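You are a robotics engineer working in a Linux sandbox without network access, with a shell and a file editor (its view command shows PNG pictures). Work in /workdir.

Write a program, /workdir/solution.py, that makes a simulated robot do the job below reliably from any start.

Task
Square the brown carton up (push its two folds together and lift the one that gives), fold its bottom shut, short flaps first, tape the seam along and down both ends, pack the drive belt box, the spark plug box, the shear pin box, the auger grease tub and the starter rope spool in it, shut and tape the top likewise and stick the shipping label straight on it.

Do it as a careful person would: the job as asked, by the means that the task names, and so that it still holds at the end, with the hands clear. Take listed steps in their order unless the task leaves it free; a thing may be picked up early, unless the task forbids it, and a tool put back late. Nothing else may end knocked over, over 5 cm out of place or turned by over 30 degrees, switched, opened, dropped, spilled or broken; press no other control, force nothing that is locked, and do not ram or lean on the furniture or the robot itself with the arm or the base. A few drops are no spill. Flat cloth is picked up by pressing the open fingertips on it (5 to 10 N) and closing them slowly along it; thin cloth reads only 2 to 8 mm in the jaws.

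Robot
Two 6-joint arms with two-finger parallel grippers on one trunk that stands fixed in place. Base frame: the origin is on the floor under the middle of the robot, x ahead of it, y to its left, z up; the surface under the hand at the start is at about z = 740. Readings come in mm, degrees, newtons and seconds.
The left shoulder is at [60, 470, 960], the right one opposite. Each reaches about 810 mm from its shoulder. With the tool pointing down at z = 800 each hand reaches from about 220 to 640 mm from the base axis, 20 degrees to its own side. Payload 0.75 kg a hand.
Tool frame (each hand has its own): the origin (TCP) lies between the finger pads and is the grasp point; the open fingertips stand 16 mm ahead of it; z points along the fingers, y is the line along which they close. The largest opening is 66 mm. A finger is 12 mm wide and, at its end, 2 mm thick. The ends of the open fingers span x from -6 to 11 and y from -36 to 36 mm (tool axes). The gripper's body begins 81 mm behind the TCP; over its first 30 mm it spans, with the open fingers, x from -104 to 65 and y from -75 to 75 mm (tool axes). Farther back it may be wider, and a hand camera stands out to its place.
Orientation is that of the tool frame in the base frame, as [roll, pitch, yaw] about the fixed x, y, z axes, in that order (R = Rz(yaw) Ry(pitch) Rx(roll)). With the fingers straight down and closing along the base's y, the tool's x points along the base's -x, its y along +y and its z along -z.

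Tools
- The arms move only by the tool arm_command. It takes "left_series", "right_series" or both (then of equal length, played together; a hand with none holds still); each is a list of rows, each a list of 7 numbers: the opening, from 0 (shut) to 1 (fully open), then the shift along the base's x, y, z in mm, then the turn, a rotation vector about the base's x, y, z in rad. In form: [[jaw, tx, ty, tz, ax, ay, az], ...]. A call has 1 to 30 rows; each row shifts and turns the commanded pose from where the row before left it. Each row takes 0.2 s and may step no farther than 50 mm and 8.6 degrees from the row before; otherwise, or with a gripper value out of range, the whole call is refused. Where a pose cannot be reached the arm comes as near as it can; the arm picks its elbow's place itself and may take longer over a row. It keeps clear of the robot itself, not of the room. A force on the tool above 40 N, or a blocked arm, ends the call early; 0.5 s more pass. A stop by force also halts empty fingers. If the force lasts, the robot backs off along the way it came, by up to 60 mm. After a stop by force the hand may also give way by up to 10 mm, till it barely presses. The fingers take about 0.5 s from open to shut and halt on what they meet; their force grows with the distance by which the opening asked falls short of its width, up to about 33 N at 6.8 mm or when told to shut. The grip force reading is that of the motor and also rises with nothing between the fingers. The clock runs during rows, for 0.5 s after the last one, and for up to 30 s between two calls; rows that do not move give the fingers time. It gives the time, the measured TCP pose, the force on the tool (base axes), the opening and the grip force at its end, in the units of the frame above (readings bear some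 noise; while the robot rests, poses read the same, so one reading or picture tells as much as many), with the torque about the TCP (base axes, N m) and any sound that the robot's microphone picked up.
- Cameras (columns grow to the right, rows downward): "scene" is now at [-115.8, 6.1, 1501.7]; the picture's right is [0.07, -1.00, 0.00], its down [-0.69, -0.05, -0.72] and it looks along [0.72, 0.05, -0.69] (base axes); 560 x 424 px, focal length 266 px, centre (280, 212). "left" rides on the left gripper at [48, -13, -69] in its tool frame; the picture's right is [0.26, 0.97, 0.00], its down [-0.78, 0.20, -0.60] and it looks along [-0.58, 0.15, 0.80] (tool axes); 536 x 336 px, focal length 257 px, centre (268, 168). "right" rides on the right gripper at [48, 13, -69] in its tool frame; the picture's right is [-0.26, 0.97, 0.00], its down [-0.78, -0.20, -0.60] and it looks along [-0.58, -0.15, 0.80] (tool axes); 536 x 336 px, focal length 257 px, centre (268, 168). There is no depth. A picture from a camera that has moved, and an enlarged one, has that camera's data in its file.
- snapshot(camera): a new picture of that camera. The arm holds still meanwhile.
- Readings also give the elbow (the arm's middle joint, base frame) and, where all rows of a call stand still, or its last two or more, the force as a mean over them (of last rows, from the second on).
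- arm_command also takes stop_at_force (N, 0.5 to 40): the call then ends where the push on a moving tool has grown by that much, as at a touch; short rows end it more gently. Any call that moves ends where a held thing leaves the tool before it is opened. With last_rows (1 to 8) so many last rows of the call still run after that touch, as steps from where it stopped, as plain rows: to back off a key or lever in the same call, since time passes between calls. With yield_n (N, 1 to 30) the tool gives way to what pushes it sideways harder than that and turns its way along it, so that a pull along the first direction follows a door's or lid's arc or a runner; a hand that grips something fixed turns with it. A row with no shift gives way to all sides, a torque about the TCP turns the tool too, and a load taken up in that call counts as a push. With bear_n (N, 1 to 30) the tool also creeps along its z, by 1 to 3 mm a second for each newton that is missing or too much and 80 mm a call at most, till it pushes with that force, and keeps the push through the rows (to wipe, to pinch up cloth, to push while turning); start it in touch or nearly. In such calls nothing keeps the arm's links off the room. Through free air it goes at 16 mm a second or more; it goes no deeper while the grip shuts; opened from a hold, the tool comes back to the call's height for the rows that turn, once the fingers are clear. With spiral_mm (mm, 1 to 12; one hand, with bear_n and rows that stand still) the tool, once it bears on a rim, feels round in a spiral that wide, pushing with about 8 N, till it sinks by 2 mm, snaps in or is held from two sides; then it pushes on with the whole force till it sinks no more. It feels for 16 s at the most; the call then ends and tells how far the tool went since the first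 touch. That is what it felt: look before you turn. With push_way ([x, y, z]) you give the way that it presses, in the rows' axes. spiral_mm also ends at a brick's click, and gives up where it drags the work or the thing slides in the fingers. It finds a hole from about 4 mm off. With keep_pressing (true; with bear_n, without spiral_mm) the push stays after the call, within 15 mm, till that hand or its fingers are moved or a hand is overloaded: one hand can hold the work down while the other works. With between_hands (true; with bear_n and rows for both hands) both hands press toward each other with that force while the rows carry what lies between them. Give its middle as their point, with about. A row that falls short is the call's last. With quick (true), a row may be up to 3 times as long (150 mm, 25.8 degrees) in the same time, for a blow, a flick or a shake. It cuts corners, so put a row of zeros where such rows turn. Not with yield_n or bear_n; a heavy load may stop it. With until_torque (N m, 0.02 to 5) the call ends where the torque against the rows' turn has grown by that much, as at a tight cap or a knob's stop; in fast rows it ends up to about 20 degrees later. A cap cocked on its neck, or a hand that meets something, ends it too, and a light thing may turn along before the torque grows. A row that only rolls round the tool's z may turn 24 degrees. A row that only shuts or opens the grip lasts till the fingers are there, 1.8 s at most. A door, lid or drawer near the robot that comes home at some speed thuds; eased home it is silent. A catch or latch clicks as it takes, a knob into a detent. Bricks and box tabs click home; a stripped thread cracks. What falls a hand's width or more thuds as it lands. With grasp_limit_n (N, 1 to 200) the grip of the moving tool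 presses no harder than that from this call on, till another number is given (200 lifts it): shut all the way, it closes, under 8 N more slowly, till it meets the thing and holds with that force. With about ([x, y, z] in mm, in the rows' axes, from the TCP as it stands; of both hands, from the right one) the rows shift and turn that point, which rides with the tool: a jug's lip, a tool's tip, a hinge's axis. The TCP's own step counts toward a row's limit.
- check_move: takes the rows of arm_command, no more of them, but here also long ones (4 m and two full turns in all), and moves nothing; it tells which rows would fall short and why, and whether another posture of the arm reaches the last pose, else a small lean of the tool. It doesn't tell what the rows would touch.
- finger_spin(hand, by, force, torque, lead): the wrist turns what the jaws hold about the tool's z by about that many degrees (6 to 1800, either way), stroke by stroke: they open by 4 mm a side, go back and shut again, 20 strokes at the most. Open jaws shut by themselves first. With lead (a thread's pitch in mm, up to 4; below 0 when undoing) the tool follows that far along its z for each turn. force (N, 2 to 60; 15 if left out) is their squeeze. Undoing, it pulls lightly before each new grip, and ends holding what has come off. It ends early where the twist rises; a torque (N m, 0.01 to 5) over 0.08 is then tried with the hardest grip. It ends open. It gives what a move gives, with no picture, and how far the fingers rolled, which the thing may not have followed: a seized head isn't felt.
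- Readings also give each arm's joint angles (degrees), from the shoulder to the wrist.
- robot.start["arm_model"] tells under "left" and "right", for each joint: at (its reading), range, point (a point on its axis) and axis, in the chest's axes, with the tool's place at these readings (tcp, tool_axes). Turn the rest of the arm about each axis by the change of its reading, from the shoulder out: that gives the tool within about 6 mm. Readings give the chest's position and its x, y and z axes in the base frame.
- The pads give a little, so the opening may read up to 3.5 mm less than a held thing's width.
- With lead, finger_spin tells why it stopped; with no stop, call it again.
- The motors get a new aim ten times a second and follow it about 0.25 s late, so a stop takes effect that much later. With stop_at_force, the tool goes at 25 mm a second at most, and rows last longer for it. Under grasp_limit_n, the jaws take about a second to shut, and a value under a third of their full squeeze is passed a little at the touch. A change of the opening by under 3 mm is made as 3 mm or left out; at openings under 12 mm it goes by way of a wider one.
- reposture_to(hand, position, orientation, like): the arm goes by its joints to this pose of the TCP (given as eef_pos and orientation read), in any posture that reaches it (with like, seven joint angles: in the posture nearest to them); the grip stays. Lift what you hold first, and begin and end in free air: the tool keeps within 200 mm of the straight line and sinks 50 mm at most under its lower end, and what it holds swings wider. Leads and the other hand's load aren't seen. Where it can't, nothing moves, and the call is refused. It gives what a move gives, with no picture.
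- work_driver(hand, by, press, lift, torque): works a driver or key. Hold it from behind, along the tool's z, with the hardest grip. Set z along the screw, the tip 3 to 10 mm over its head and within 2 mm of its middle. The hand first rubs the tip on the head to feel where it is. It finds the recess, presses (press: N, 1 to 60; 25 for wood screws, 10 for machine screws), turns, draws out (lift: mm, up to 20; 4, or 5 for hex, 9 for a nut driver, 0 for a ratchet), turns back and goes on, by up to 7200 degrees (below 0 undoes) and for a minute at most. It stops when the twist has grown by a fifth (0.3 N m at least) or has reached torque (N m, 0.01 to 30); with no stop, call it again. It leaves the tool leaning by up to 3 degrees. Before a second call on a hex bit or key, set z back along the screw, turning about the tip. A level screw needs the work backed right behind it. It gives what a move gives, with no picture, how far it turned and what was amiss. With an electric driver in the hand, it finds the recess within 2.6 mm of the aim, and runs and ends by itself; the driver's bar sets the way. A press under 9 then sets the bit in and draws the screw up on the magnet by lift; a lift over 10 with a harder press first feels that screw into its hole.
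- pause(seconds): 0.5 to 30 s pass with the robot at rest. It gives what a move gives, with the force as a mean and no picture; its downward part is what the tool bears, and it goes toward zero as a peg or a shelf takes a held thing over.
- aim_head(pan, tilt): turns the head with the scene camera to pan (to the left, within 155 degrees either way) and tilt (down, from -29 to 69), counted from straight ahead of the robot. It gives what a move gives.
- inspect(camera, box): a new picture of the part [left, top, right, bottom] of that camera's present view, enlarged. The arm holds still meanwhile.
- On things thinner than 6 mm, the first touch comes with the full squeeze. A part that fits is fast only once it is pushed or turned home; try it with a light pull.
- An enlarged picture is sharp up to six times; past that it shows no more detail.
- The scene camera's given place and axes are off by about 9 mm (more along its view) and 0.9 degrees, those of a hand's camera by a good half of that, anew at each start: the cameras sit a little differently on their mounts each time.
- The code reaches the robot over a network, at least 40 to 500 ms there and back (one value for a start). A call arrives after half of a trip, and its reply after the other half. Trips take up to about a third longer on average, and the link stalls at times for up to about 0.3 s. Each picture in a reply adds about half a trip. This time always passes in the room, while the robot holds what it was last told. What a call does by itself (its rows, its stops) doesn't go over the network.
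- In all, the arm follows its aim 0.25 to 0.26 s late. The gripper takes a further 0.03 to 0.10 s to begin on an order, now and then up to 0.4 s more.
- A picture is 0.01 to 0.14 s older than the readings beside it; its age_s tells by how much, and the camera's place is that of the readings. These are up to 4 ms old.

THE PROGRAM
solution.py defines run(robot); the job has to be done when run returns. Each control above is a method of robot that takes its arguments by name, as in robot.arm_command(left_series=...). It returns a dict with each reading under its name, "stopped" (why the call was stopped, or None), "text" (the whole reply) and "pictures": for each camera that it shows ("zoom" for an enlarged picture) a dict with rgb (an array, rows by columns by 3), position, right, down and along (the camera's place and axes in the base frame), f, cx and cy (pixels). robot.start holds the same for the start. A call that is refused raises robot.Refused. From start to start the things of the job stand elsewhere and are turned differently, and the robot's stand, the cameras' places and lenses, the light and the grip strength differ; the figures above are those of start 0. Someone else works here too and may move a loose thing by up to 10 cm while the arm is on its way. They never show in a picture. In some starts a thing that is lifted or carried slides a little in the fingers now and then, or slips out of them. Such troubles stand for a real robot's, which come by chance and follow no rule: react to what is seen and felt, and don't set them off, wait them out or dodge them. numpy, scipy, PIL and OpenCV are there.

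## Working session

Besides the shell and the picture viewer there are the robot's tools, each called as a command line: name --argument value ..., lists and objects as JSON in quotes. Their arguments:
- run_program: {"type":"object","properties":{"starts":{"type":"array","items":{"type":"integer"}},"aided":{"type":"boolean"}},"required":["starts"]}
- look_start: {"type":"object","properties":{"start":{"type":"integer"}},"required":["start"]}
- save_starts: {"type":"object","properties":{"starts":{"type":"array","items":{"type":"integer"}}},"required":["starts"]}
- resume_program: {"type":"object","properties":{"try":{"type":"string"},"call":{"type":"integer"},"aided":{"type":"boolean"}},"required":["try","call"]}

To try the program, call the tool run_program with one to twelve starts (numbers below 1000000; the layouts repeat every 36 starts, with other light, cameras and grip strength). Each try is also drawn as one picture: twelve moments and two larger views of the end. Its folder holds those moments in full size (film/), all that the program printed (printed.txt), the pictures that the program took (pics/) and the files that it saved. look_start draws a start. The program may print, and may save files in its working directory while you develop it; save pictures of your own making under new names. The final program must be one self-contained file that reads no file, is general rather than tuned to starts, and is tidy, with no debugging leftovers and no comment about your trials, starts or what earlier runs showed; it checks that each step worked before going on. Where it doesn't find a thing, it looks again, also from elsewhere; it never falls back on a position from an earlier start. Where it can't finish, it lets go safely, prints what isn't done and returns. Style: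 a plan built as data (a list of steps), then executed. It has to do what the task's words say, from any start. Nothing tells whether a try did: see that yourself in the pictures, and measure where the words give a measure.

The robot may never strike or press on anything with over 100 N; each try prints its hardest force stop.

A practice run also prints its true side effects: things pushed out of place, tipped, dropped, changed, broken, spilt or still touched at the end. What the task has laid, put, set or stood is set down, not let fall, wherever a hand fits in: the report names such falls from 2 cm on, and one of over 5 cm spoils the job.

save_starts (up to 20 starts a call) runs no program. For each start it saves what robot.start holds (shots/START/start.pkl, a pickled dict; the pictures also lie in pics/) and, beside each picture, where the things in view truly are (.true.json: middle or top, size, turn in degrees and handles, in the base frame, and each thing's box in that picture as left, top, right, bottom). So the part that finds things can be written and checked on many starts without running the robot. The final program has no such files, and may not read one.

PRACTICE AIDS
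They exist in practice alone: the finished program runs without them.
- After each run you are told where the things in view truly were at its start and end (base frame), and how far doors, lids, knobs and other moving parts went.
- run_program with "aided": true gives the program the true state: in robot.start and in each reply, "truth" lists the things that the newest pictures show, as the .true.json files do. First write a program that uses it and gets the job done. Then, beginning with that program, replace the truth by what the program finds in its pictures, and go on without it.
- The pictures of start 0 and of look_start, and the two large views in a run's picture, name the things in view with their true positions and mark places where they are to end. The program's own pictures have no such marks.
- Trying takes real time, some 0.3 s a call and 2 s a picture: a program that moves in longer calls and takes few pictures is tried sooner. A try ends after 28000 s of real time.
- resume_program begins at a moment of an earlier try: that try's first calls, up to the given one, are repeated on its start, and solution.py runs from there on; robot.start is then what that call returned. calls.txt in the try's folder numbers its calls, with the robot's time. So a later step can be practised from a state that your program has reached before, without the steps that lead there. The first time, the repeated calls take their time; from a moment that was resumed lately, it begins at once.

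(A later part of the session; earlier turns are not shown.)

```bash
cd /workdir; ls; wc -l s2/*; cat mk.sh
```

```text
b.sh
cal0.py
cal1.py
cal2.py
cal3.py
cal4.py
dbg.py
dbgp.py
fr.py
fr2.py
fr3.py
jh.py
lay.py
lg.sh
lk.py
mk.sh
mock.py
mock2.py
mont.py
old
ortho.py
pics
pv.py
rep.py
rs.py
runs
s2
s2_bak_1400
sc1.py
scan2.py
scan3.py
scan4.py
scan5.py
scan6.py
scan7.py
scan_tape.py
scanp.py
shots
show.sh
showm.sh
solution.py
src
st.py
st2.py
stand.py
start0
sv.py
t_cal.py
t_goods.py
truth
v
x_crease.py
x_look.py
x_probe.py
x_sq.py
x_time.py
   280 s2/a_kin.py
   274 s2/b_rig.py
   387 s2/c_sight.py
   188 s2/d_things.py
    78 s2/e_eyes.py
   165 s2/f_find.py
   680 s2/g_job.py
    80 s2/h_plan.py
   203 s2/z_dev.py
  2335 total
#!/bin/bash
# [R=run dir prefix] mk.sh "dict(...)" : development build;  mk.sh final
cd /workdir
if [ "$1" = final ]; then cat s2/[a-h]_*.py > solution.py; else
{ cat s2/[a-h]_*.py; echo; echo "OPT = ${1:-dict()}"; cat s2/z_dev.py; [ -n "$X" ] && cat $X
if [ -n "$R" ]; then python3 -c "
import base64,zlib,glob
print('STATES =',repr(base64.b64encode(zlib.compress(open(glob.glob('runs/$R*/states.pkl')[0],'rb').read()))))"; fi; } > ${O:-solution.py}; fi
python3 -c "import ast;ast.parse(open('${O:-solution.py}').read())"
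```

```bash
cd /workdir; cat s2/a_*.py s2/b_rig.py
```

```text
"""Sets up a flat carton, tapes its bottom, packs it, tapes its top and labels it, with two arms."""

import itertools
from collections import namedtuple
from contextlib import suppress
from functools import cached_property

import cv2
import numpy as np
from scipy.optimize import least_squares
from scipy.spatial.transform import Rotation

X, Y, Z = np.eye(3)
HANDS = ('left', 'right')
OTHER = {'left': 'right', 'right': 'left'}
TABLE = 740.0
TIP = 16.0
OPENING = 66.0


class Stuck(Exception):
    """A step cannot be done or did not work."""


# ---------------------------------------------------------------- geometry

def vec(*v):
    return np.array(v, float)


def length(v):
    return np.linalg.norm(v, axis=-1)


def unit(v):
    return np.asarray(v, float) / length(v)


def cos(degrees):
    return np.cos(np.radians(degrees))


def sin(degrees):
    return np.sin(np.radians(degrees))


def rotvec(R):
    return Rotation.from_matrix(R).as_rotvec()


def from_rotvec(v):
    return Rotation.from_rotvec(v).as_matrix()


def turn(axis, degrees):
    return cv2.Rodrigues(unit(axis) * np.radians(degrees))[0]


def heading(degrees):
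    return vec(cos(degrees), sin(degrees), 0)


def azimuth(v):
    return np.degrees(np.arctan2(v[..., 1], v[..., 0]))


def wrap(a, period=360.0):
    return (a + period / 2) % period - period / 2


def axes(z, y):
    """Tool orientation with the fingers along z, closing (as nearly as can be) along y."""
    z = unit(z)
    y = unit(y - z * (y @ z))
    return np.column_stack([np.cross(y, z), y, z])


def leaning(way, degrees):
    """The direction that points down and, by so many degrees, along a level way."""
    return way * sin(degrees) - Z * cos(degrees)


class Pose:
    """A rigid placement, or a run of them: position p (mm) and orientation R."""

    def __init__(self, p, R=np.eye(3)):
        self.p, self.R = np.array(p, float), np.array(R, float)

    def __matmul__(self, other):
        if isinstance(other, Pose):
            return Pose(self @ other.p, self.R @ other.R)
        return self.p + np.asarray(other, float) @ self.R.T

    def __getitem__(self, i):
        return Pose(self.p[i], self.R[i])

    @property
    def yaw(self):
        return azimuth(self.R[:, 0])

    def inv(self):
        return Pose(-self.R.T @ self.p, self.R.T)

    def shifted(self, d):
        return Pose(self.p + d, self.R)

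    def turned(self, axis, degrees, about=None):
        about = self.p if about is None else about
        Q = turn(axis, degrees)
        return Pose(about + Q @ (self.p - about), Q @ self.R)

    def toward(self, other, t):
        t = np.asarray(t, float)[..., None]
        return Pose(self.p + t * (other.p - self.p), from_rotvec(t * rotvec(other.R @ self.R.T)) @ self.R)

    def gap(self, other):
        """Millimetres and degrees to another pose."""
        cosine = (np.sum(self.R * other.R) - 1) / 2
        return length(other.p - self.p), np.degrees(np.arccos(np.clip(cosine, -1, 1)))

    def backed(self, distance):
        return self.shifted(-distance * self.R[:, 2])

    def rolled(self, degrees=180):
        return self.turned(self.R[:, 2], degrees)


def level(x, y, z, yaw):
    return Pose([x, y, z], turn(Z, yaw))


def tip_pose(point, R):
    """Tool pose that puts the middle of the fingertips at a point."""
    return Pose(point, R).backed(TIP)


def subdivide(paths, step, turn_step):
    """Runs of poses, a small step apart, that take the hands through their waypoints together."""
    runs = {h: [p[0].toward(p[0], [0])] for h, p in paths.items()}
    for i in range(1, max(map(len, paths.values()))):
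        legs = {h: (p[min(i, len(p)) - 1], p[min(i, len(p) - 1)]) for h, p in paths.items()}
        n = max(1, int(np.ceil(max(max(vec(*a.gap(b)) / [step, turn_step]) for a, b in legs.values()) - 1e-3)))
        for h, (a, b) in legs.items():
            runs[h].append(a.toward(b, np.arange(1, n + 1) / n))
    return {h: Pose(np.concatenate([r.p for r in run]), np.concatenate([r.R for r in run])) for h, run in runs.items()}


# ---------------------------------------------------------------- arm kinematics

SHOULDER = {'left': vec(60, 470, 960), 'right': vec(60, -470, 960)}
MIRROR = {'left': vec(-1, 1, 1, -1, 1, -1), 'right': np.ones(6)}
UPPER, UPPER_LEAN, FORE, HAND = 305.85, 11.227, 300.0, 199.7
JOINT_LOW = vec(-175, -104, UPPER_LEAN + 6, -175, -105, -175)
JOINT_HIGH = vec(175, 70, 178, 175, 126, 175)
WRIST_TO_TOOL = np.array([[0, 0, 1.0], [0, 1, 0], [-1, 0, 0]])


def about_axis(i, degrees):
    j, k = (i + 1) % 3, (i + 2) % 3
    R = np.zeros(np.shape(degrees) + (3, 3))
    R[..., i, i] = 1
    R[..., j, j] = R[..., k, k] = cos(degrees)
    R[..., k, j], R[..., j, k] = sin(degrees), -sin(degrees)
    return R


def limbs(hand, joints):
    """Tool pose, elbow and wrist for six joint angles, or for a run of them."""
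    q = (joints * MIRROR[hand]).T
    waist = about_axis(2, q[0])
    elbow = SHOULDER[hand] + (waist @ about_axis(1, q[1] + UPPER_LEAN))[..., 2] * UPPER
    fore = waist @ about_axis(1, q[1] + q[2] - 90)
    wrist = elbow + fore[..., 0] * FORE
    R = fore @ about_axis(0, q[3]) @ about_axis(1, q[4]) @ about_axis(0, q[5]) @ WRIST_TO_TOOL
    return Pose(wrist + HAND * R[..., 2], R), elbow, wrist


def forward(hand, joints):
    return limbs(hand, joints)[0]


def inverse(hand, pose, bend):
    """Elbow-up joint angles with the wrist bent one way (1) or the other (-1); the arm stretches where it is too short."""
    w = pose.p - HAND * pose.R[..., 2] - SHOULDER[hand]
    d = length(w)

    def corner(a, b, opposite):
        return np.degrees(np.arccos(np.clip((a * a + b * b - opposite * opposite) / (2 * a * b), -1, 1)))

    q0 = azimuth(w)
    q1 = np.degrees(np.arccos(w[..., 2] / d)) - corner(UPPER, d, FORE) - UPPER_LEAN
    q2 = 180 - corner(UPPER, FORE, d) + UPPER_LEAN
    M = about_axis(1, 90 - q1 - q2) @ about_axis(2, -q0) @ pose.R @ WRIST_TO_TOOL.T
    q3 = np.arctan2(bend * M[..., 1, 0], -bend * M[..., 2, 0])
    q4 = bend * np.arccos(np.clip(M[..., 0, 0], -1, 1))
    q5 = np.arctan2(bend * M[..., 0, 1], bend * M[..., 0, 2])
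    return np.stack([q0, q1, q2, *np.degrees([q3, q4, q5])], -1) * MIRROR[hand]


def follow(hand, run, bend):
    """Joint angles along a run of poses, without jumps of a whole turn."""
    return np.degrees(np.unwrap(np.radians(inverse(hand, run, bend)), axis=0))


def slack(q):
    """Degrees left to the nearest joint limit or to the outstretched elbow."""
    return min((q - JOINT_LOW).min(), (JOINT_HIGH - q).min())


def radial(hand, point):
    """The level direction from a shoulder to a point."""
    return heading(azimuth(point - SHOULDER[hand]))


# ---------------------------------------------------------------- keeping clear

def grid(*values):
    return np.array(list(itertools.product(*values)), float)


# The gripper behind the fingers as balls (x, y, z, radius) in the tool's axes.
GRIPPER = np.vstack([grid((-18, 18), (-40, -15, 15, 40), (-91, -101), [10]),
                     grid((-12, 12), (-65, 65), (-91, -101), [10]),
                     grid((-94, -70, -45), (-12, 12), (-93, -105), [10]),
                     [[50, 0, -82, 16], [0, 0, -135, 33], [0, 0, -170, 36], [0, 0, -200, 40]]])
FINGER = grid((4, 18, 32, 46, 60, 75), (-1, 1), (-1, 1))
LINK_BALLS = 8


def placed(run, balls):
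    """Balls given in the tool's axes, at each pose of a run."""
    middles = run.p[..., None, :] + balls[:, :3] @ np.swapaxes(run.R, -1, -2)
    return np.concatenate([middles, np.broadcast_to(balls[:, 3:], (*middles.shape[:-1], 1))], -1)


def arm_balls(hand, joints, width):
    """Balls that cover the fingers and the rest of an arm, at each posture of a run."""
    run, elbow, wrist = limbs(hand, np.atleast_2d(joints))
    back, across, side = FINGER.T
    fingers = np.c_[across * (3 + 0.42 * np.minimum(back, 60)), side * (width / 2 + 0.445 * np.minimum(back, 70) - 1),
                    TIP - back, np.full(len(back), 3)]
    links = np.stack([elbow + t * (wrist - elbow) for t in np.linspace(0, 1, LINK_BALLS)], 1)
    links = np.concatenate([links, np.full((*links.shape[:2], 1), 34)], -1)
    return placed(run, fingers), np.concatenate([placed(run, GRIPPER), links], 1)


CORNERS = grid((-1, 1), (-1, 1), (-1, 1))


class Block:
    """A box-shaped obstacle."""

    def __init__(self, pose, size):
        self.pose, self.half = pose, vec(*size) / 2

    def corners(self):
        return self.pose @ (CORNERS * self.half)

    def distance(self, points):
        d = np.abs((points - self.pose.p) @ self.pose.R) - self.half
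        return length(np.maximum(d, 0)) + np.minimum(d.max(-1), 0)


def clearance(balls, blocks):
    """For each posture of a run, the least room between its balls and some blocks."""
    room = np.full(len(balls), 999.0)
    for block in blocks:
        room = np.minimum(room, (block.distance(balls[..., :3]) - balls[..., 3]).min(1))
    return room


def between(balls, others):
    """For each posture of a run, the least room between the balls of two arms."""
    apart = length(balls[:, :, None, :3] - others[:, None, :, :3])
    return (apart - balls[:, :, None, 3] - others[:, None, :, 3]).min((1, 2))


BENCH = Block(Pose([400, 0, TABLE - 100]), (2000, 3000, 200))
STAND = Block(Pose([-113, 0, 740]), (600, 1600, 204))
SHOULDERS = {hand: Block(Pose(p - 70 * Z), (130, 130, 240)) for hand, p in SHOULDER.items()}


# ---------------------------------------------------------------- moving the arms

# In degrees: what each joint gives for a newton metre on the tool, and how it sags and sticks under the arm's own weight.
COMPLIANCE = vec(0.3, 0.25, 0.22, 0.5, 0.3, 2.0)
SAG = vec(0, 0.11, 0.05, 0.3, 0.25, 0)
FRICTION, FRICTION_GROWTH = vec(0.19, 0.43, 0.22, 0.15, 0.22, 0.17), vec(0, 0.06, 0.05, 0.1, 0, 0)
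HOME = vec(5, -15, 110, 0, 80, 0)
NO_FORCE = np.zeros(3)

Way = namedtuple('Way', 'score margin path postures')


def softness(hand, q, force, load):
    """Degrees that each joint is told to go beyond its place: to push with a force, against its sag and against its friction."""
    run, elbow, wrist = limbs(hand, q + 0.01 * np.eye(7, 6))
    work = np.array([run.p @ (force + load * Z), 8 * elbow[:, 2] + 17.5 * wrist[:, 2] + 5.5 * run.p[:, 2], load * run.p[:, 2]])
    push, own, carried = np.degrees(work[:, :6] - work[:, 6:]) / 10
    return COMPLIANCE * push, SAG * own, FRICTION + FRICTION_GROWTH * np.abs(own + carried)


def joint_track(hand, postures):
    """Postures a row apart that go by the joints through the given ones."""
    track = [postures[0]]
    for a, b in zip(postures, postures[1:]):
        run = forward(hand, np.linspace(a, b, 9))
        shift, spin = np.max([run[i].gap(run[i + 1]) for i in range(8)], axis=0) * 8
        track += list(np.linspace(a, b, 2 + int(max(shift / 40, spin / 7.5, np.abs(b - a).max() / 10)))[1:])
    return np.array(track)


def nearly_straight(bend):
    """A posture in free air with the wrist bent a little one way or the other."""
    return vec(5, -15, 125, 0, 20 * np.sign(bend), 0)


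def spare(room):
    """The least room along a track beyond what is wanted, which is little at its ends and 25 mm on the way."""
    ramp = 2.0 * np.arange(len(room)) - 4
    return (room - np.minimum(25, np.minimum(room[0] + ramp, room[-1] + ramp[::-1]))).min()


class Arm:
    """What is known of one arm and its hand."""

    def __init__(self):
        self.offset = np.zeros(6)  # true joint angles less the readings
        self.mount = np.zeros(6)  # true place of the hand camera against the given one
        self.aim = None  # the posture that it was last sent to, while it presses on something
        self.lag, self.strain = np.zeros(6), np.zeros(6)
        self.opening = OPENING
        self.load, self.held = 0.0, np.zeros((0, 4))  # the weight of what it holds, and balls around that in the tool's axes

    def unload(self):
        self.load, self.held = 0.0, np.zeros((0, 4))


class Rig:
    """The two arms. Goals are true poses; joint offsets, friction and softness are made up for in the rows."""

    def __init__(self, robot):
        self.robot = robot
        self.reply = dict(robot.start)
        self.arms = {h: Arm() for h in HANDS}
        self.sounds = ''

    def call(self, name, **arguments):
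        try:
            reply = getattr(self.robot, name)(**arguments)
        except self.robot.Refused as refusal:
            raise Stuck(f'{name} was refused: {refusal}') from None
        self.reply.update(reply)
        self.sounds += str(reply.get('heard') or '')
        return reply

    def read_joints(self, hand):
        """The motors' angles, refined by the finer reading of the tool's pose."""
        q = np.delete(self.reply[hand + '_joint angles'], 2)
        R = Rotation.from_euler('xyz', self.reply[hand + '_orientation'], degrees=True).as_matrix()
        finer = wrap(inverse(hand, Pose(self.reply[hand + '_eef_pos'], R), np.sign(q[4]) or 1) - q)
        return q + finer if np.abs(finer).max() < 1 else q

    def joints(self, hand):
        return self.read_joints(hand) + self.arms[hand].offset

    def pose(self, hand):
        return forward(hand, self.joints(hand))

    def tip(self, hand):
        return self.pose(hand) @ (TIP * Z)

    def width(self, hand):
        return self.reply[hand + '_width']

    def aim(self, hand):
        return self.joints(hand) if self.arms[hand].aim is None else self.arms[hand].aim

    def goal(self, hand):
        """Where the hand is, or is meant to be while it presses."""
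        return forward(hand, self.aim(hand))

    def commands(self, hand, track, push):
        """Poses to command along a track of true postures, building up a push (N) over the first rows."""
        arm = self.arms[hand]
        out = []
        for i, q in enumerate(track):
            give, sag, friction = softness(hand, q, push, arm.load)
            if i:
                change = (give - arm.strain) / max(1, min(4, len(track)) - i)
                arm.strain = arm.strain + change
                arm.lag = np.clip(arm.lag + 12 * (q - track[i - 1] + change), -friction, friction)
            out.append(q + sag + arm.strain + arm.lag)
        run = forward(hand, np.array(out) - arm.offset)
        return [run[i] for i in range(len(out))]

    def drive(self, tracks, push):
        """Plays tracks of postures together; a stop or a row that falls short raises Stuck."""
        runs = subdivide({h: self.commands(h, t, push.get(h, NO_FORCE)) for h, t in tracks.items()}, 49, 8.5)
        rows = {h + '_series': np.c_[np.full(len(run.p) - 1, self.arms[h].opening / OPENING), np.diff(run.p, axis=0),
                                     rotvec(run.R[1:] @ run.R[:-1].transpose(0, 2, 1))].tolist() for h, run in runs.items()}
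        for h, track in tracks.items():
            self.arms[h].aim = track[-1] if h in push else None
        for i in range(0, len(next(iter(rows.values()))), 30):
            reply = self.call('arm_command', **{name: series[i:i + 30] for name, series in rows.items()})
            if reply['stopped'] or 'out of reach' in reply['text']:
                for h in tracks:
                    self.arms[h].aim, self.arms[h].lag, self.arms[h].strain = None, np.zeros(6), np.zeros(6)
                raise Stuck(f'a move ended early: {reply["stopped"] or "out of reach"}')

    def move(self, paths, step=25.0, push=None, jaws=None, rest=0):
        """Moves hands along straight lines through waypoints; push gives the force of each hand that is in touch."""
        paths, push, jaws = {h: p if isinstance(p, list) else [p] for h, p in paths.items()}, push or {}, jaws or {}
        for h in (*push, *jaws):
            paths.setdefault(h, [self.goal(h)])
        tracks = {}
        for h, run in subdivide({h: [self.goal(h)] + p for h, p in paths.items()}, step, min(6.5, step / 2)).items():
            track = follow(h, run, np.sign(self.aim(h)[4]))
            track += 360 * np.round((self.aim(h) - track[0]) / 360)
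            if slack(track) < min(-5, slack(track[0]) - 1):
                raise Stuck(f'the {h} hand cannot reach {np.round(run.p[-1])}')
            tracks[h] = np.vstack([track] + [track[-1]] * rest)
        for h, opening in jaws.items():
            self.arms[h].opening = opening
        self.drive(tracks, push)

    def press(self, push, rest=3):
        self.move({}, push=push, rest=rest)

    def wait(self, seconds):
        self.call('pause', seconds=seconds)

    def grip(self, jaws):
        self.move({}, jaws=jaws, rest=3)

    def settle(self, goals, within=2.0):
        """Corrects free hands until they are within some millimetres of their goals."""
        for _ in range(3):
            off = {h: g for h, g in goals.items() if max(self.pose(h).gap(g)) > within}
            if off:
                self.move(off)

    def balls(self, hand, track, opening=None):
        """Balls around the fingers with what they hold, and around the rest of the arm."""
        arm = self.arms[hand]
        fingers, body = arm_balls(hand, track, arm.opening if opening is None else opening)
        return np.concatenate([fingers, placed(forward(hand, np.atleast_2d(track)), arm.held)], 1), body

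    def room(self, hand, track, blocks):
        """For each posture of a track, the room to the blocks and to the other arm where it is now."""
        balls = np.concatenate(self.balls(hand, track), 1)
        others = np.concatenate(self.balls(OTHER[hand], self.joints(OTHER[hand])), 1)
        return np.min([clearance(balls, blocks), clearance(balls[:, :-LINK_BALLS], [SHOULDERS[hand]]), between(balls, others)], axis=0)

    def apart(self, tracks, openings):
        """For each step of two tracks, the room between the arms."""
        steps = np.arange(max(map(len, tracks.values())))
        return between(*(np.concatenate(self.balls(h, t.take(steps, 0, mode='clip'), openings.get(h)), 1) for h, t in tracks.items()))

    def route(self, hand, q, blocks):
        """A track through free air to a posture, over whatever is in the way; None if there is none."""
        def raised(posture, degrees):
            return posture - degrees * np.eye(6)[1]

        def drawn_in(posture, lift):
            return np.r_[raised(HOME, lift)[:3], posture[3:]]

        now, best = self.joints(hand), (-np.inf, None)
        lifts = [(8, 0), (0, 8), (8, 8), (18, 0), (0, 18), (18, 18), (30, 30)]
        detours = [[]] + [[raised(now, a), raised(q, b)] for a, b in lifts]
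        detours += [[raised(now, a), drawn_in(now, a), drawn_in(q, a), raised(q, a)] for a in (0, 12, 25)]
        for detour in detours:
            track = joint_track(hand, [now, *detour, q])
            room = self.room(hand, track, [BENCH, *blocks])
            if room.min() >= min(5, room[0] - 5, room[-1] - 5) and spare(room) > best[0]:
                best = spare(room), track
            if best[0] >= 0:
                break
        return best[1]

    def travel(self, postures, blocks, openings=None):
        """Takes hands to postures by their joints: together where that is safe, else one after the other."""
        openings = {h: (openings or {}).get(h, self.arms[h].opening) for h in postures}
        postures = {h: q for h, q in postures.items() if np.abs(self.joints(h) - q).max() > 2.5 or openings[h] != self.arms[h].opening}
        for hand in postures:
            self.arms[hand].opening = openings[hand]
        if len(postures) == 2 and all(self.joints(h)[4] * q[4] > 0 for h, q in postures.items()):
            tracks = {h: self.route(h, q, blocks) for h, q in postures.items()}
            if all(track is not None for track in tracks.values()) and spare(self.apart(tracks, {}) - 15) >= 0:
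                return self.drive(tracks, {})
        for hand, q in postures.items():
            if self.joints(hand)[4] * q[4] < 0:
                self.go(hand, nearly_straight(-q[4]), blocks)
                self.reposture(hand, nearly_straight(q[4]))
            self.go(hand, q, blocks)

    def go(self, hand, q, blocks):
        track = self.route(hand, q, blocks)
        if track is None:
            raise Stuck(f'the {hand} hand has no free way')
        self.drive({hand: track}, {})

    def reposture(self, hand, q):
        """Swings the wrist through its straight position, which rows cannot do."""
        arm, now = self.arms[hand], self.joints(hand)
        pose = forward(hand, q - arm.offset)
        self.call('reposture_to', hand=hand, position=pose.p.tolist(), like=np.insert(q - arm.offset, 2, 0).tolist(),
                  orientation=Rotation.from_matrix(pose.R).as_euler('xyz', degrees=True).tolist())
        arm.aim, arm.lag, arm.strain = None, FRICTION * np.sign(q - now), np.zeros(6)

    def ways(self, hand, options, blocks, touched, opening, enough, breadth=0):
        """The best ways for a hand to follow one of some paths, given as (cost, waypoints); a low score is good.

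        The margin is the least of the joints' slack and the room left. The fingers may meet the bench and the touched blocks.
        """
        found = []
        for cost, path in sorted(options, key=lambda option: option[0]):
            if found and cost - enough > min(way.score for way in found) + breadth:
                break
            corners = Pose([p.p for p in path], [p.R for p in path])
            for bend in (1, -1):
                postures = inverse(hand, corners, bend)
                if slack(postures) < -2:
                    continue
                track = follow(hand, subdivide({hand: path}, 30, 12)[hand], bend)
                read = track - self.arms[hand].offset
                margin = min(enough, slack(read) - 1, slack(track) + 2, (bend * read[:, 4]).min() - 12)
                if margin > 0:
                    fingers, body = self.balls(hand, track, opening)
                    margin = min(margin, clearance(fingers, blocks).min(), clearance(body, [BENCH, *blocks, *touched]).min(),
                                 clearance(body[:, :-LINK_BALLS], [SHOULDERS[hand]]).min())
                if margin > 0:
                    found.append(Way(cost + 0.005 * np.abs(track[0] - HOME).sum() + (bend < 0) - margin, margin, path, postures))
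        return sorted(found, key=lambda way: way.score)

    def choose(self, variants, blocks, touched, openings, enough=12.0):
        """Among variants, each {hand: options}, the best {hand: way} in which the arms keep clear of each other."""
        found = []
        for variant in variants:
            ways = []
            for hand, options in variant.items():
                ways.append(self.ways(hand, options, blocks, touched, openings[hand], enough, 8 * (len(variant) - 1)) if all(ways) else [])
            found += [(sum(way.score for way in together), dict(zip(variant, together))) for together in itertools.product(*ways)]
        best = np.inf, None
        for score, choice in sorted(found, key=lambda pair: pair[0]):
            if score - enough >= best[0]:
                break
            tracks = {hand: way.postures for hand, way in choice.items()}
            gap = min(enough, self.apart(tracks, openings).min() - 3) if len(tracks) == 2 else enough
            if gap > 0 and score - gap < best[0]:
                best = score - gap, choice
        if best[1] is None:
            raise Stuck('the hands cannot get there')
        return best[1]
```

```bash
cd /workdir; cat s2/c_sight.py
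```

```text
# ---------------------------------------------------------------- pictures

# Tests on a pixel's tones, which count from those of the bench's wood.
COLOURS = {'green': lambda light, rg, gb: (rg < -0.13) & (gb - rg > 0.15),
           'blue': lambda light, rg, gb: (rg < -0.14) & (gb < -0.38),
           'yellow': lambda light, rg, gb: (rg < 0.19) & (rg > -0.13) & (gb > 0.45),
           'red': lambda light, rg, gb: (rg > 0.35) & (gb < 0.3 * rg - 0.05),
           'orange': lambda light, rg, gb: (rg > 0.16) & (gb > 0.22),
           'warm': lambda light, rg, gb: rg > 0.17,
           'brown': lambda light, rg, gb: (rg - 0.3 * np.minimum(gb, 0.1) > 0.027) & (gb > -0.12),
           'grey': lambda light, rg, gb: (np.abs(rg + 0.1) < 0.13) & (gb < -0.12),
           'dark': lambda light, rg, gb: (rg < 0.1) & (gb < -0.08) & (light < -0.5),
           'pale': lambda light, rg, gb: (np.abs(rg + 0.1) < 0.12) & (gb < -0.12) & (light > -0.45),
           'white': lambda light, rg, gb: (np.abs(rg + 0.1) < 0.12) & (gb < -0.12) & (light > -0.1)}


class View:
    """A picture with the place of its camera (columns of R: right, down, along)."""

    def __init__(self, picture, wood):
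        self.rgb, self.wood, self.known = np.asarray(picture['rgb']), wood, {}
        self.f, self.middle = picture['f'], vec(picture['cx'], picture['cy']) - 0.5
        given = np.column_stack([picture['right'], picture['down'], picture['along']])
        self.place = self.given = Pose(picture['position'], Rotation.from_matrix(given).as_matrix())

    def pixels(self, points):
        d = (np.asarray(points, float) - self.place.p) @ self.place.R
        return self.middle + self.f * d[..., :2] / np.maximum(d[..., 2:], 1e-3)

    def rays(self, pixels):
        """Directions, in the camera's axes, through pixels."""
        flat = (np.asarray(pixels, float) - self.middle) / self.f
        return np.concatenate([flat, np.ones_like(flat[..., :1])], -1)

    def holds(self, pixels, margin=2):
        return np.all((pixels > margin) & (pixels < vec(*self.rgb.shape[1::-1]) - 1 - margin), -1)

    @cached_property
    def tones(self):
        return blur(tones(self.rgb), 0.8) - np.float32(self.wood)

    @cached_property
    def contrast(self):
        """The squares and the product of how fast the tones change to the right and downward."""
        right, down = (cv2.Sobel(self.tones, -1, *order) * np.float32([1, 2, 2]) / 8 for order in ((1, 0), (0, 1)))
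        return blur(np.stack([right * right, 2 * right * down, down * down], -1).sum(2), 1.2)

    def sharpness(self, pixels, along):
        """From -1 to 1, how plainly the picture has edges that run along some directions through some pixels."""
        (a, b), c = along.T, sample(self.contrast, pixels[None])[0].T
        over, on = np.sqrt(np.maximum(0, [c[0] * b * b - c[1] * a * b + c[2] * a * a, c[0] * a * a + c[1] * a * b + c[2] * b * b]))
        return (over - on) / (np.abs(over - on) + 0.02)

    def shows(self, colour):
        return COLOURS[colour](*np.moveaxis(self.tones, -1, 0))

    def patches(self, colour):
        """The contours of the patches of a colour, with the print on them."""
        mask = grown(grown(self.shows(colour), 1), -1).astype(np.uint8)
        return cv2.findContours(mask, cv2.RETR_EXTERNAL, cv2.CHAIN_APPROX_SIMPLE)[0]

    def evidence(self, colour):
        """How much each pixel speaks for a thing of a colour; where it is dark, an arm may be in front of it."""
        if colour not in self.known:
            evidence = np.where(self.shows('dark'), -0.3, -1).astype(np.float32)
            self.known[colour] = blur(cv2.drawContours(evidence, self.patches(colour), -1, 1, cv2.FILLED), 1.2)
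        return self.known[colour]

    def outline(self, points):
        return cv2.convexHull(np.clip(self.pixels(points), -4000, 4000).astype(np.float32))[:, 0]

    def covered(self, outlines):
        mask = np.zeros(self.rgb.shape[:2], np.uint8)
        for outline in outlines:
            cv2.fillConvexPoly(mask, np.int32(16 * outline), 1, shift=4)
        return mask

    def total(self, evidence, outlines):
        mask = self.covered(outlines)
        return cv2.mean(evidence, mask)[0] * cv2.countNonZero(mask)

    def hidden(self, point, blocks):
        """The pixels at which some blocks are in front of a thing at a point."""
        def parted(block):
            near, far = block.pose.inv() @ [self.place.p, point]
            return np.any((near * np.sign(far) < block.half) & (np.abs(far) > block.half))

        return self.covered([self.outline(block.corners()) for block in blocks if parted(block)])


def on_level(place, rays, z=TABLE):
    """Where rays from a camera meet a level plane."""
    d = rays @ place.R.T
    return place.p + d * ((z - place.p[2]) / np.minimum(d[..., 2:], -1e-3))


def nudged(place, change):
    """A camera's place after a small shift (mm) and turn (degrees) in its own axes."""
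    return place @ Pose(change[:3], from_rotvec(np.radians(change[3:])))


def sample(image, pixels):
    pixels = np.asarray(pixels, np.float32)
    return cv2.remap(image, pixels[..., 0], pixels[..., 1], cv2.INTER_LINEAR, borderMode=cv2.BORDER_REPLICATE)


def blur(image, sigma):
    return cv2.GaussianBlur(image, (0, 0), sigma)


def grown(mask, radius):
    """A mask widened, or with a radius under zero narrowed, by so many pixels."""
    disc = cv2.getStructuringElement(cv2.MORPH_ELLIPSE, (2 * abs(radius) + 1,) * 2)
    return (cv2.dilate if radius > 0 else cv2.erode)(mask.astype(np.uint8), disc) > 0


def tones(rgb):
    """Log brightness, red against green and green against blue."""
    r, g, b = np.moveaxis(np.log(rgb.astype(np.float32) + 8), -1, 0)
    return np.stack([(r + g + b) / 3, r - g, g - b], -1)


def climb(score, x, steps, halvings):
    """Improves some numbers, a step in one of them at a time, with ever finer steps; gives the score and the numbers."""
    x, best = np.array(x, float), score(x)
    for step in 0.5 ** np.arange(halvings + 1)[:, None] * steps:
        for _ in range(4):
            before = best
            for change in (*np.diag(step)[step > 0], *-np.diag(step)[step > 0]):
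                while (new := score(x + change)) > best:
                    x, best = x + change, new
            if best == before:
                break
    return best, x


class Likeness:
    """How well a view shows a thing whose convex parts are given as (points, colour), where it is not hidden."""

    def __init__(self, view, parts, hidden=0):
        self.view, self.parts = view, [(points, view.evidence(colour) * (1 - hidden)) for points, colour in parts]

    def total(self, pose):
        return sum(self.view.total(evidence, [self.view.outline(pose @ points)]) for points, evidence in self.parts)

    def share(self, pose):
        return self.total(pose) / sum(cv2.contourArea(self.view.outline(pose @ points)) + 1 for points, _ in self.parts)

    def fit(self, pose, turns=True):
        """The best level pose near a given one."""
        def moved(x):
            return pose @ level(*x[:2], 0, x[2])

        pose = moved(climb(lambda x: self.total(moved(x)), np.zeros(3), (8, 8, 8 * turns), 4)[1])
        return Sighting(self.share(pose), pose)


Sighting = namedtuple('Sighting', 'share pose')
NOTHING = Sighting(-1, None)


def best_of(sightings):
    return max(sightings, key=lambda sighting: sighting.share, default=NOTHING)


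def search(view, parts, z, yaws, blocks):
    """Where on the bench, at a height and not behind some blocks, a view shows a thing best; its first part is the one sought."""
    (key, colour), found = parts[0], []
    for patch in sorted(view.patches(colour), key=cv2.contourArea)[-25:]:
        pixel = np.mean(cv2.boxPoints(cv2.minAreaRect(patch)), axis=0)
        point = on_level(view.place, view.rays(pixel), z + key[:, 2].mean())
        starts = [level(*point, yaw) @ Pose(-key.mean(0)) for yaw in yaws]
        size = cv2.contourArea(patch) / max(cv2.contourArea(view.outline(start @ key)) + 1 for start in starts)
        line = np.linspace(point, view.place.p, 200)
        if 150 < point[0] < 780 and abs(point[1]) < 660 and 0.15 < size < 1.3 and all(b.distance(line).min() > 4 for b in blocks):
            likeness = Likeness(view, parts, view.hidden(point, blocks))
            found.append(likeness.fit(max(starts, key=likeness.total), len(yaws) > 1))
    return best_of(found)


# Short pieces of the four edges of a panel that reaches from -1 to 1: the middle and the span of each.
EDGES = np.array([(t, 0, side, 1 / 7, 0, 0) for t in np.linspace(-13 / 14, 13 / 14, 14) for side in (-1, 1)]
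                 + [(side, 0, t, 0, 0, 2 / 7) for t in np.linspace(-6 / 7, 6 / 7, 7) for side in (-1, 1)])


class CartonLikeness:
    """How well a view shows a carton: by its brown, which counts for little before some printed blocks, and by its edges."""

    def __init__(self, view, printed):
        self.view = view
        self.brown = np.minimum(view.evidence('brown'), 1 - 0.8 * np.float32(view.covered(view.outline(b.corners()) for b in printed)))

    def area(self, panels):
        return self.view.total(self.brown, [self.view.outline(panel.corners()) for panel in panels])

    def edges(self, panels):
        """The sharpness and the length of each piece of edge that is in sight; pieces that fall together share their length."""
        view = self.view
        p, R, half = (np.array(v) for v in zip(*(([panel.pose.p], panel.pose.R, [panel.half]) for panel in panels)))
        points, spans = ((part * half @ R.transpose(0, 2, 1) + shift).reshape(-1, 3) for part, shift in ((EDGES[:, :3], p), (EDGES[:, 3:], 0)))
        own, eye = (points - p) @ R, (view.place.p - p) @ R
        way = own[..., 1:2] / (own[..., 1:2] - eye[..., 1:2])
        behind = (way[..., 0] > 0) & (np.abs(own[..., 1]) > 1) & (np.abs(own + way * (eye - own)) < half - 1)[..., ::2].all(-1)
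        seen = ~behind.any(0) & view.holds(view.pixels(points))
        if not seen.any():
            return np.zeros(1), np.ones(1)
        pixels = np.float32(view.pixels(points[seen]))
        spans = np.float32(view.pixels((points + spans)[seen])) - pixels
        along = spans / length(spans)[:, None]
        on, off = (np.abs(pixels @ axis.T - (pixels * axis).sum(1)) for axis in (along, along[:, ::-1] * np.float32([1, -1])))
        together = np.clip(1.5 - off / 5, 0, 1) * np.maximum(0, 1 - on / length(spans)) * (along @ along.T) ** 2
        return view.sharpness(pixels, along), length(spans) / together.sum(1)

    def total(self, carton):
        panels = carton.panels()
        sharpness, lengths = self.edges(panels)
        return self.area(panels) + 20 * (sharpness - 0.35) @ lengths

    def share(self, carton):
        sharpness, lengths = self.edges(carton.panels())
        return sharpness @ lengths / lengths.sum()

    def place(self, carton, by_edges):
        """The carton, moved as a whole to where it fits best."""
        def score(x):
            moved = carton.changed(np.r_[x, np.zeros(5)])
            return self.total(moved) if by_edges else self.area(moved.panels())

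        steps = vec(4, 4, 2) if by_edges else vec(24, 24, 12)
        return carton.changed(np.r_[climb(score, np.zeros(3), steps, 2)[1], np.zeros(5)])

    def fit(self, expected):
        """The carton with its place, its shear and its flaps fitted; a flap stays as expected unless the view speaks against it."""
        def score(x):
            return self.total(carton.changed(x)) - 10 * np.minimum(np.abs(x[4:]), 40).sum()

        def scanned(x, i, changes):
            return max((np.r_[x[:i], change, x[i + 1:]] for change in (x[i], *changes)), key=score)

        carton, x = self.place(self.place(expected, False), True), np.zeros(8)
        loose = [side for side in range(4) if carton.stands and (side in LONG_SIDES or carton.flaps[list(LONG_SIDES)].min() < 35)]
        for halvings in (1, 2):
            x = scanned(x, 3, range(-24, 25, 4) if carton.shear > 10 else ())
            for side in loose:
                x = scanned(x, 4 + side, np.arange(-45, 120 if side in SHORT_SIDES else 93, 4) - carton.flaps[side])
            x = climb(score, x, vec(2, 2, 1, 2, *(2 * (side in loose) for side in range(4))), halvings)[1]
        carton = carton.changed(x)
        return Sighting(self.share(carton), carton)


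# ---------------------------------------------------------------- calibration on the grain of the bench

# The bench as seen from above, a millimetre to the pixel: rows run along x, columns along y.
CORNER = vec(140, -760, TABLE)
CHART = CORNER + np.moveaxis(np.indices((660, 1520, 1)), 0, -1)[:, :, 0]
MID_BENCH = (np.abs(CHART[..., 0] - 475) < 215) & (np.abs(CHART[..., 1]) < 600)


def wood_tones(views):
    """The tones in which a camera shows the bench's wood."""
    found = []
    for view in views:
        pixels = view.pixels(CHART[::8, ::8][MID_BENCH[::8, ::8]])
        rgb = sample(view.rgb, pixels[None])[0]
        light, rg, gb = tones(rgb).T
        wood = view.holds(pixels) & (rgb.max(-1) < 252) & (np.abs(gb - 0.31) < 0.19) & (np.abs(rg - 0.125) < 0.175)
        if wood.sum() > 100:
            found.append(np.median(tones(rgb[wood & (light > np.percentile(light[wood], 85) - 0.2)]), axis=0))
    if not found:
        raise Stuck('a camera does not find the bench')
    return np.median(found, axis=0)


def wood_grain(view, likely):
    """The fine pattern of the bare wood that a view shows, free of light and shade, and where that wood is."""
    pattern, bare = np.zeros(likely.shape, np.float32), np.zeros(likely.shape, bool)
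    coarse = CHART[::10, ::10]
    cells = 10 * np.argwhere(view.holds(view.pixels(coarse)) & (length(coarse - view.place.p) < 2 * (view.place.p[2] - TABLE)))
    if len(cells) < 80:
        return pattern, bare
    window = tuple(slice(a, b + 1) for a, b in zip(cells.min(0), cells.max(0)))
    pixels = view.pixels(CHART[window])
    chart = sample(view.rgb, pixels)
    seen = view.holds(pixels) & (length(CHART[window] - view.place.p) < 2 * (view.place.p[2] - TABLE))
    lit = seen & likely[window] & (chart.max(-1) > 90)
    if lit.sum() < 5000:
        return pattern, bare
    tone = blur(tones(chart), 1.5)
    tone -= np.median(tone[lit & (tone[..., 0] > np.percentile(tone[lit, 0], 85) - 0.25)], axis=0)
    wood = seen & (np.abs(tone[..., 0] + 0.05) < 0.33) & (np.abs(tone[..., 1]) < 0.06) & (np.abs(tone[..., 2]) < 0.16)
    wood = grown(grown(grown(wood, 6), -15), 5) & grown(seen, -4)
    light, weight = tones(chart)[..., 0] * wood, wood.astype(np.float32)
    fine, broad = (blur(light, s) / (blur(weight, s) + 1e-6) for s in (1.3, 6))
    pattern[window], bare[window] = np.tanh((fine - broad) / 0.04) * wood, wood
    return pattern, bare


class Grain:
    """The pattern of the bench top as the scene camera shows it, to which the hand cameras are tied."""

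    def __init__(self, views):
        patterns, bare = np.sum([wood_grain(view, MID_BENCH) for view in views], axis=0, dtype=np.float32)
        self.pattern, self.bare, self.place = patterns / np.maximum(bare, 1), bare > 0, views[0].place

    def swung(self, view, own, reach):
        """A camera's place, turned by up to so many degrees so that the grain it shows lies best on the pattern."""
        cells = np.argwhere(np.abs(own) > 0.25)
        cells = tuple(cells[np.random.default_rng(0).permutation(len(cells))[:1000]].T)
        rays = ((CHART[cells] - view.place.p) @ view.place.R).astype(np.float32)
        target, best = blur(self.pattern, 1.5), (0.0, view.place)
        across = np.arange(-reach, reach + 0.1, 0.6)
        for roll in np.arange(-reach, reach + 0.1, 1.2):
            turns = view.place.R @ from_rotvec(np.radians(grid(across, across, [roll])))
            d = rays @ turns.transpose(0, 2, 1).astype(np.float32)
            hits = d[..., :2] * (np.float32(TABLE - view.place.p[2]) / d[..., 2:]) + (view.place.p - CORNER)[:2].astype(np.float32)
            scores = sample(target, hits[..., ::-1]) @ own[cells]
            if scores.max() > best[0]:
                best = scores.max(), Pose(view.place.p, turns[scores.argmax()])
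        return best[1]

    def matches(self, own, own_bare, reach, half=20):
        """Patches found in both patterns: their points in each, and weights that tell how sure each direction is."""
        found, edge = [], half + reach
        filled = cv2.blur((own_bare & self.bare).astype(np.float32), (2 * half + 1, 2 * half + 1))
        for i, j in edge + half * np.argwhere(filled[edge:-edge:half, edge:-edge:half] > 0.7):
            fit = cv2.matchTemplate(self.pattern[i - edge:i + edge + 1, j - edge:j + edge + 1],
                                    own[i - half:i + half + 1, j - half:j + half + 1], cv2.TM_CCOEFF_NORMED)
            a, b = np.unravel_index(fit.argmax(), fit.shape)
            if fit[a, b] < 0.6 or not (0 < a < 2 * reach and 0 < b < 2 * reach):
                continue
            c = fit[a - 1:a + 2, b - 1:b + 2].astype(float)
            twist = (c[0, 2] + c[2, 0] - c[0, 0] - c[2, 2]) / 4
            bend, ways = np.linalg.eigh([[2 * c[1, 1] - c[0, 1] - c[2, 1], twist], [twist, 2 * c[1, 1] - c[1, 0] - c[1, 2]]])
            slope = vec(c[2, 1] - c[0, 1], c[1, 2] - c[1, 0]) / 2
            peak = vec(a, b) - reach + np.clip(ways @ (ways.T @ slope / np.maximum(bend, 0.01)), -1, 1)
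            weight = (ways * np.sqrt(np.maximum(bend - 0.008, 0) / (1.05 - fit[a, b]))).T
            found.append((CHART[i, j], CHART[i, j] + [*peak, 0], weight))
        return [np.array(column) for column in zip(*found)] if len(found) >= 15 else None

    def tie(self, view, reach):
        """Rays of a hand camera and of the scene camera that meet on the bench, with their weights; None if unsure."""
        own, own_bare = wood_grain(view, self.bare)
        if own_bare.sum() < 8000:
            return None
        view.place = self.swung(view, own, reach)
        for search in (9, 4):
            found = self.matches(*wood_grain(view, self.bare), search)
            if found is None:
                return None
            rays, (points, weights) = view.rays(view.pixels(found[0])), found[1:]
            change = least_squares(lambda c: np.r_[misses(nudged(view.place, c), rays, points, weights).ravel(), c / 30],
                                   np.zeros(6), loss='cauchy', f_scale=0.5).x
            view.place = nudged(view.place, change)
        good = length(misses(view.place, rays, points, weights)) < 1.0
        if good.sum() < max(15, 0.6 * len(good)):
            return None
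        return rays[good], (points[good] - self.place.p) @ self.place.R, weights[good]


def misses(place, rays, points, weights):
    return np.einsum('nij,nj->ni', weights, (on_level(place, rays) - points)[:, :2])


# How far the joints, a hand camera's mount (twice) and the scene camera may be from what is given for them.
ARM_DOUBT = vec(1.5, 1.5, 1.5, 3, 3, 3, 4, 4, 6, 0.5, 0.5, 0.5)
DOUBT = np.r_[ARM_DOUBT, ARM_DOUBT, 7, 7, 18, 0.9, 0.9, 0.9]


def calibrate(ties, scene):
    """Joint offsets and camera mounts of both arms, and the scene camera's error, that make the ties agree."""
    def tie_misses(x):
        for hand, joints, mount, rays, scene_rays, weights in ties:
            own = x[12 * HANDS.index(hand):][:12]
            place = nudged(forward(hand, joints + own[:6]) @ mount, own[6:])
            yield misses(place, rays, on_level(nudged(scene, x[24:]), scene_rays), weights).ravel()

    def residuals(x):
        return np.concatenate([x / DOUBT] + [m * t / np.sqrt(len(m) + 60) for m, t in zip(tie_misses(x), trust)])

    x = np.zeros(30)
    for _ in range(5):
        spread = np.array([np.sqrt(np.mean(m ** 2)) for m in tie_misses(x)])
        trust = 5 / np.median(spread) / (1 + (spread / np.median(spread) / 2) ** 2)
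        x = least_squares(residuals, x, x_scale=DOUBT, max_nfev=3).x
    return x
```

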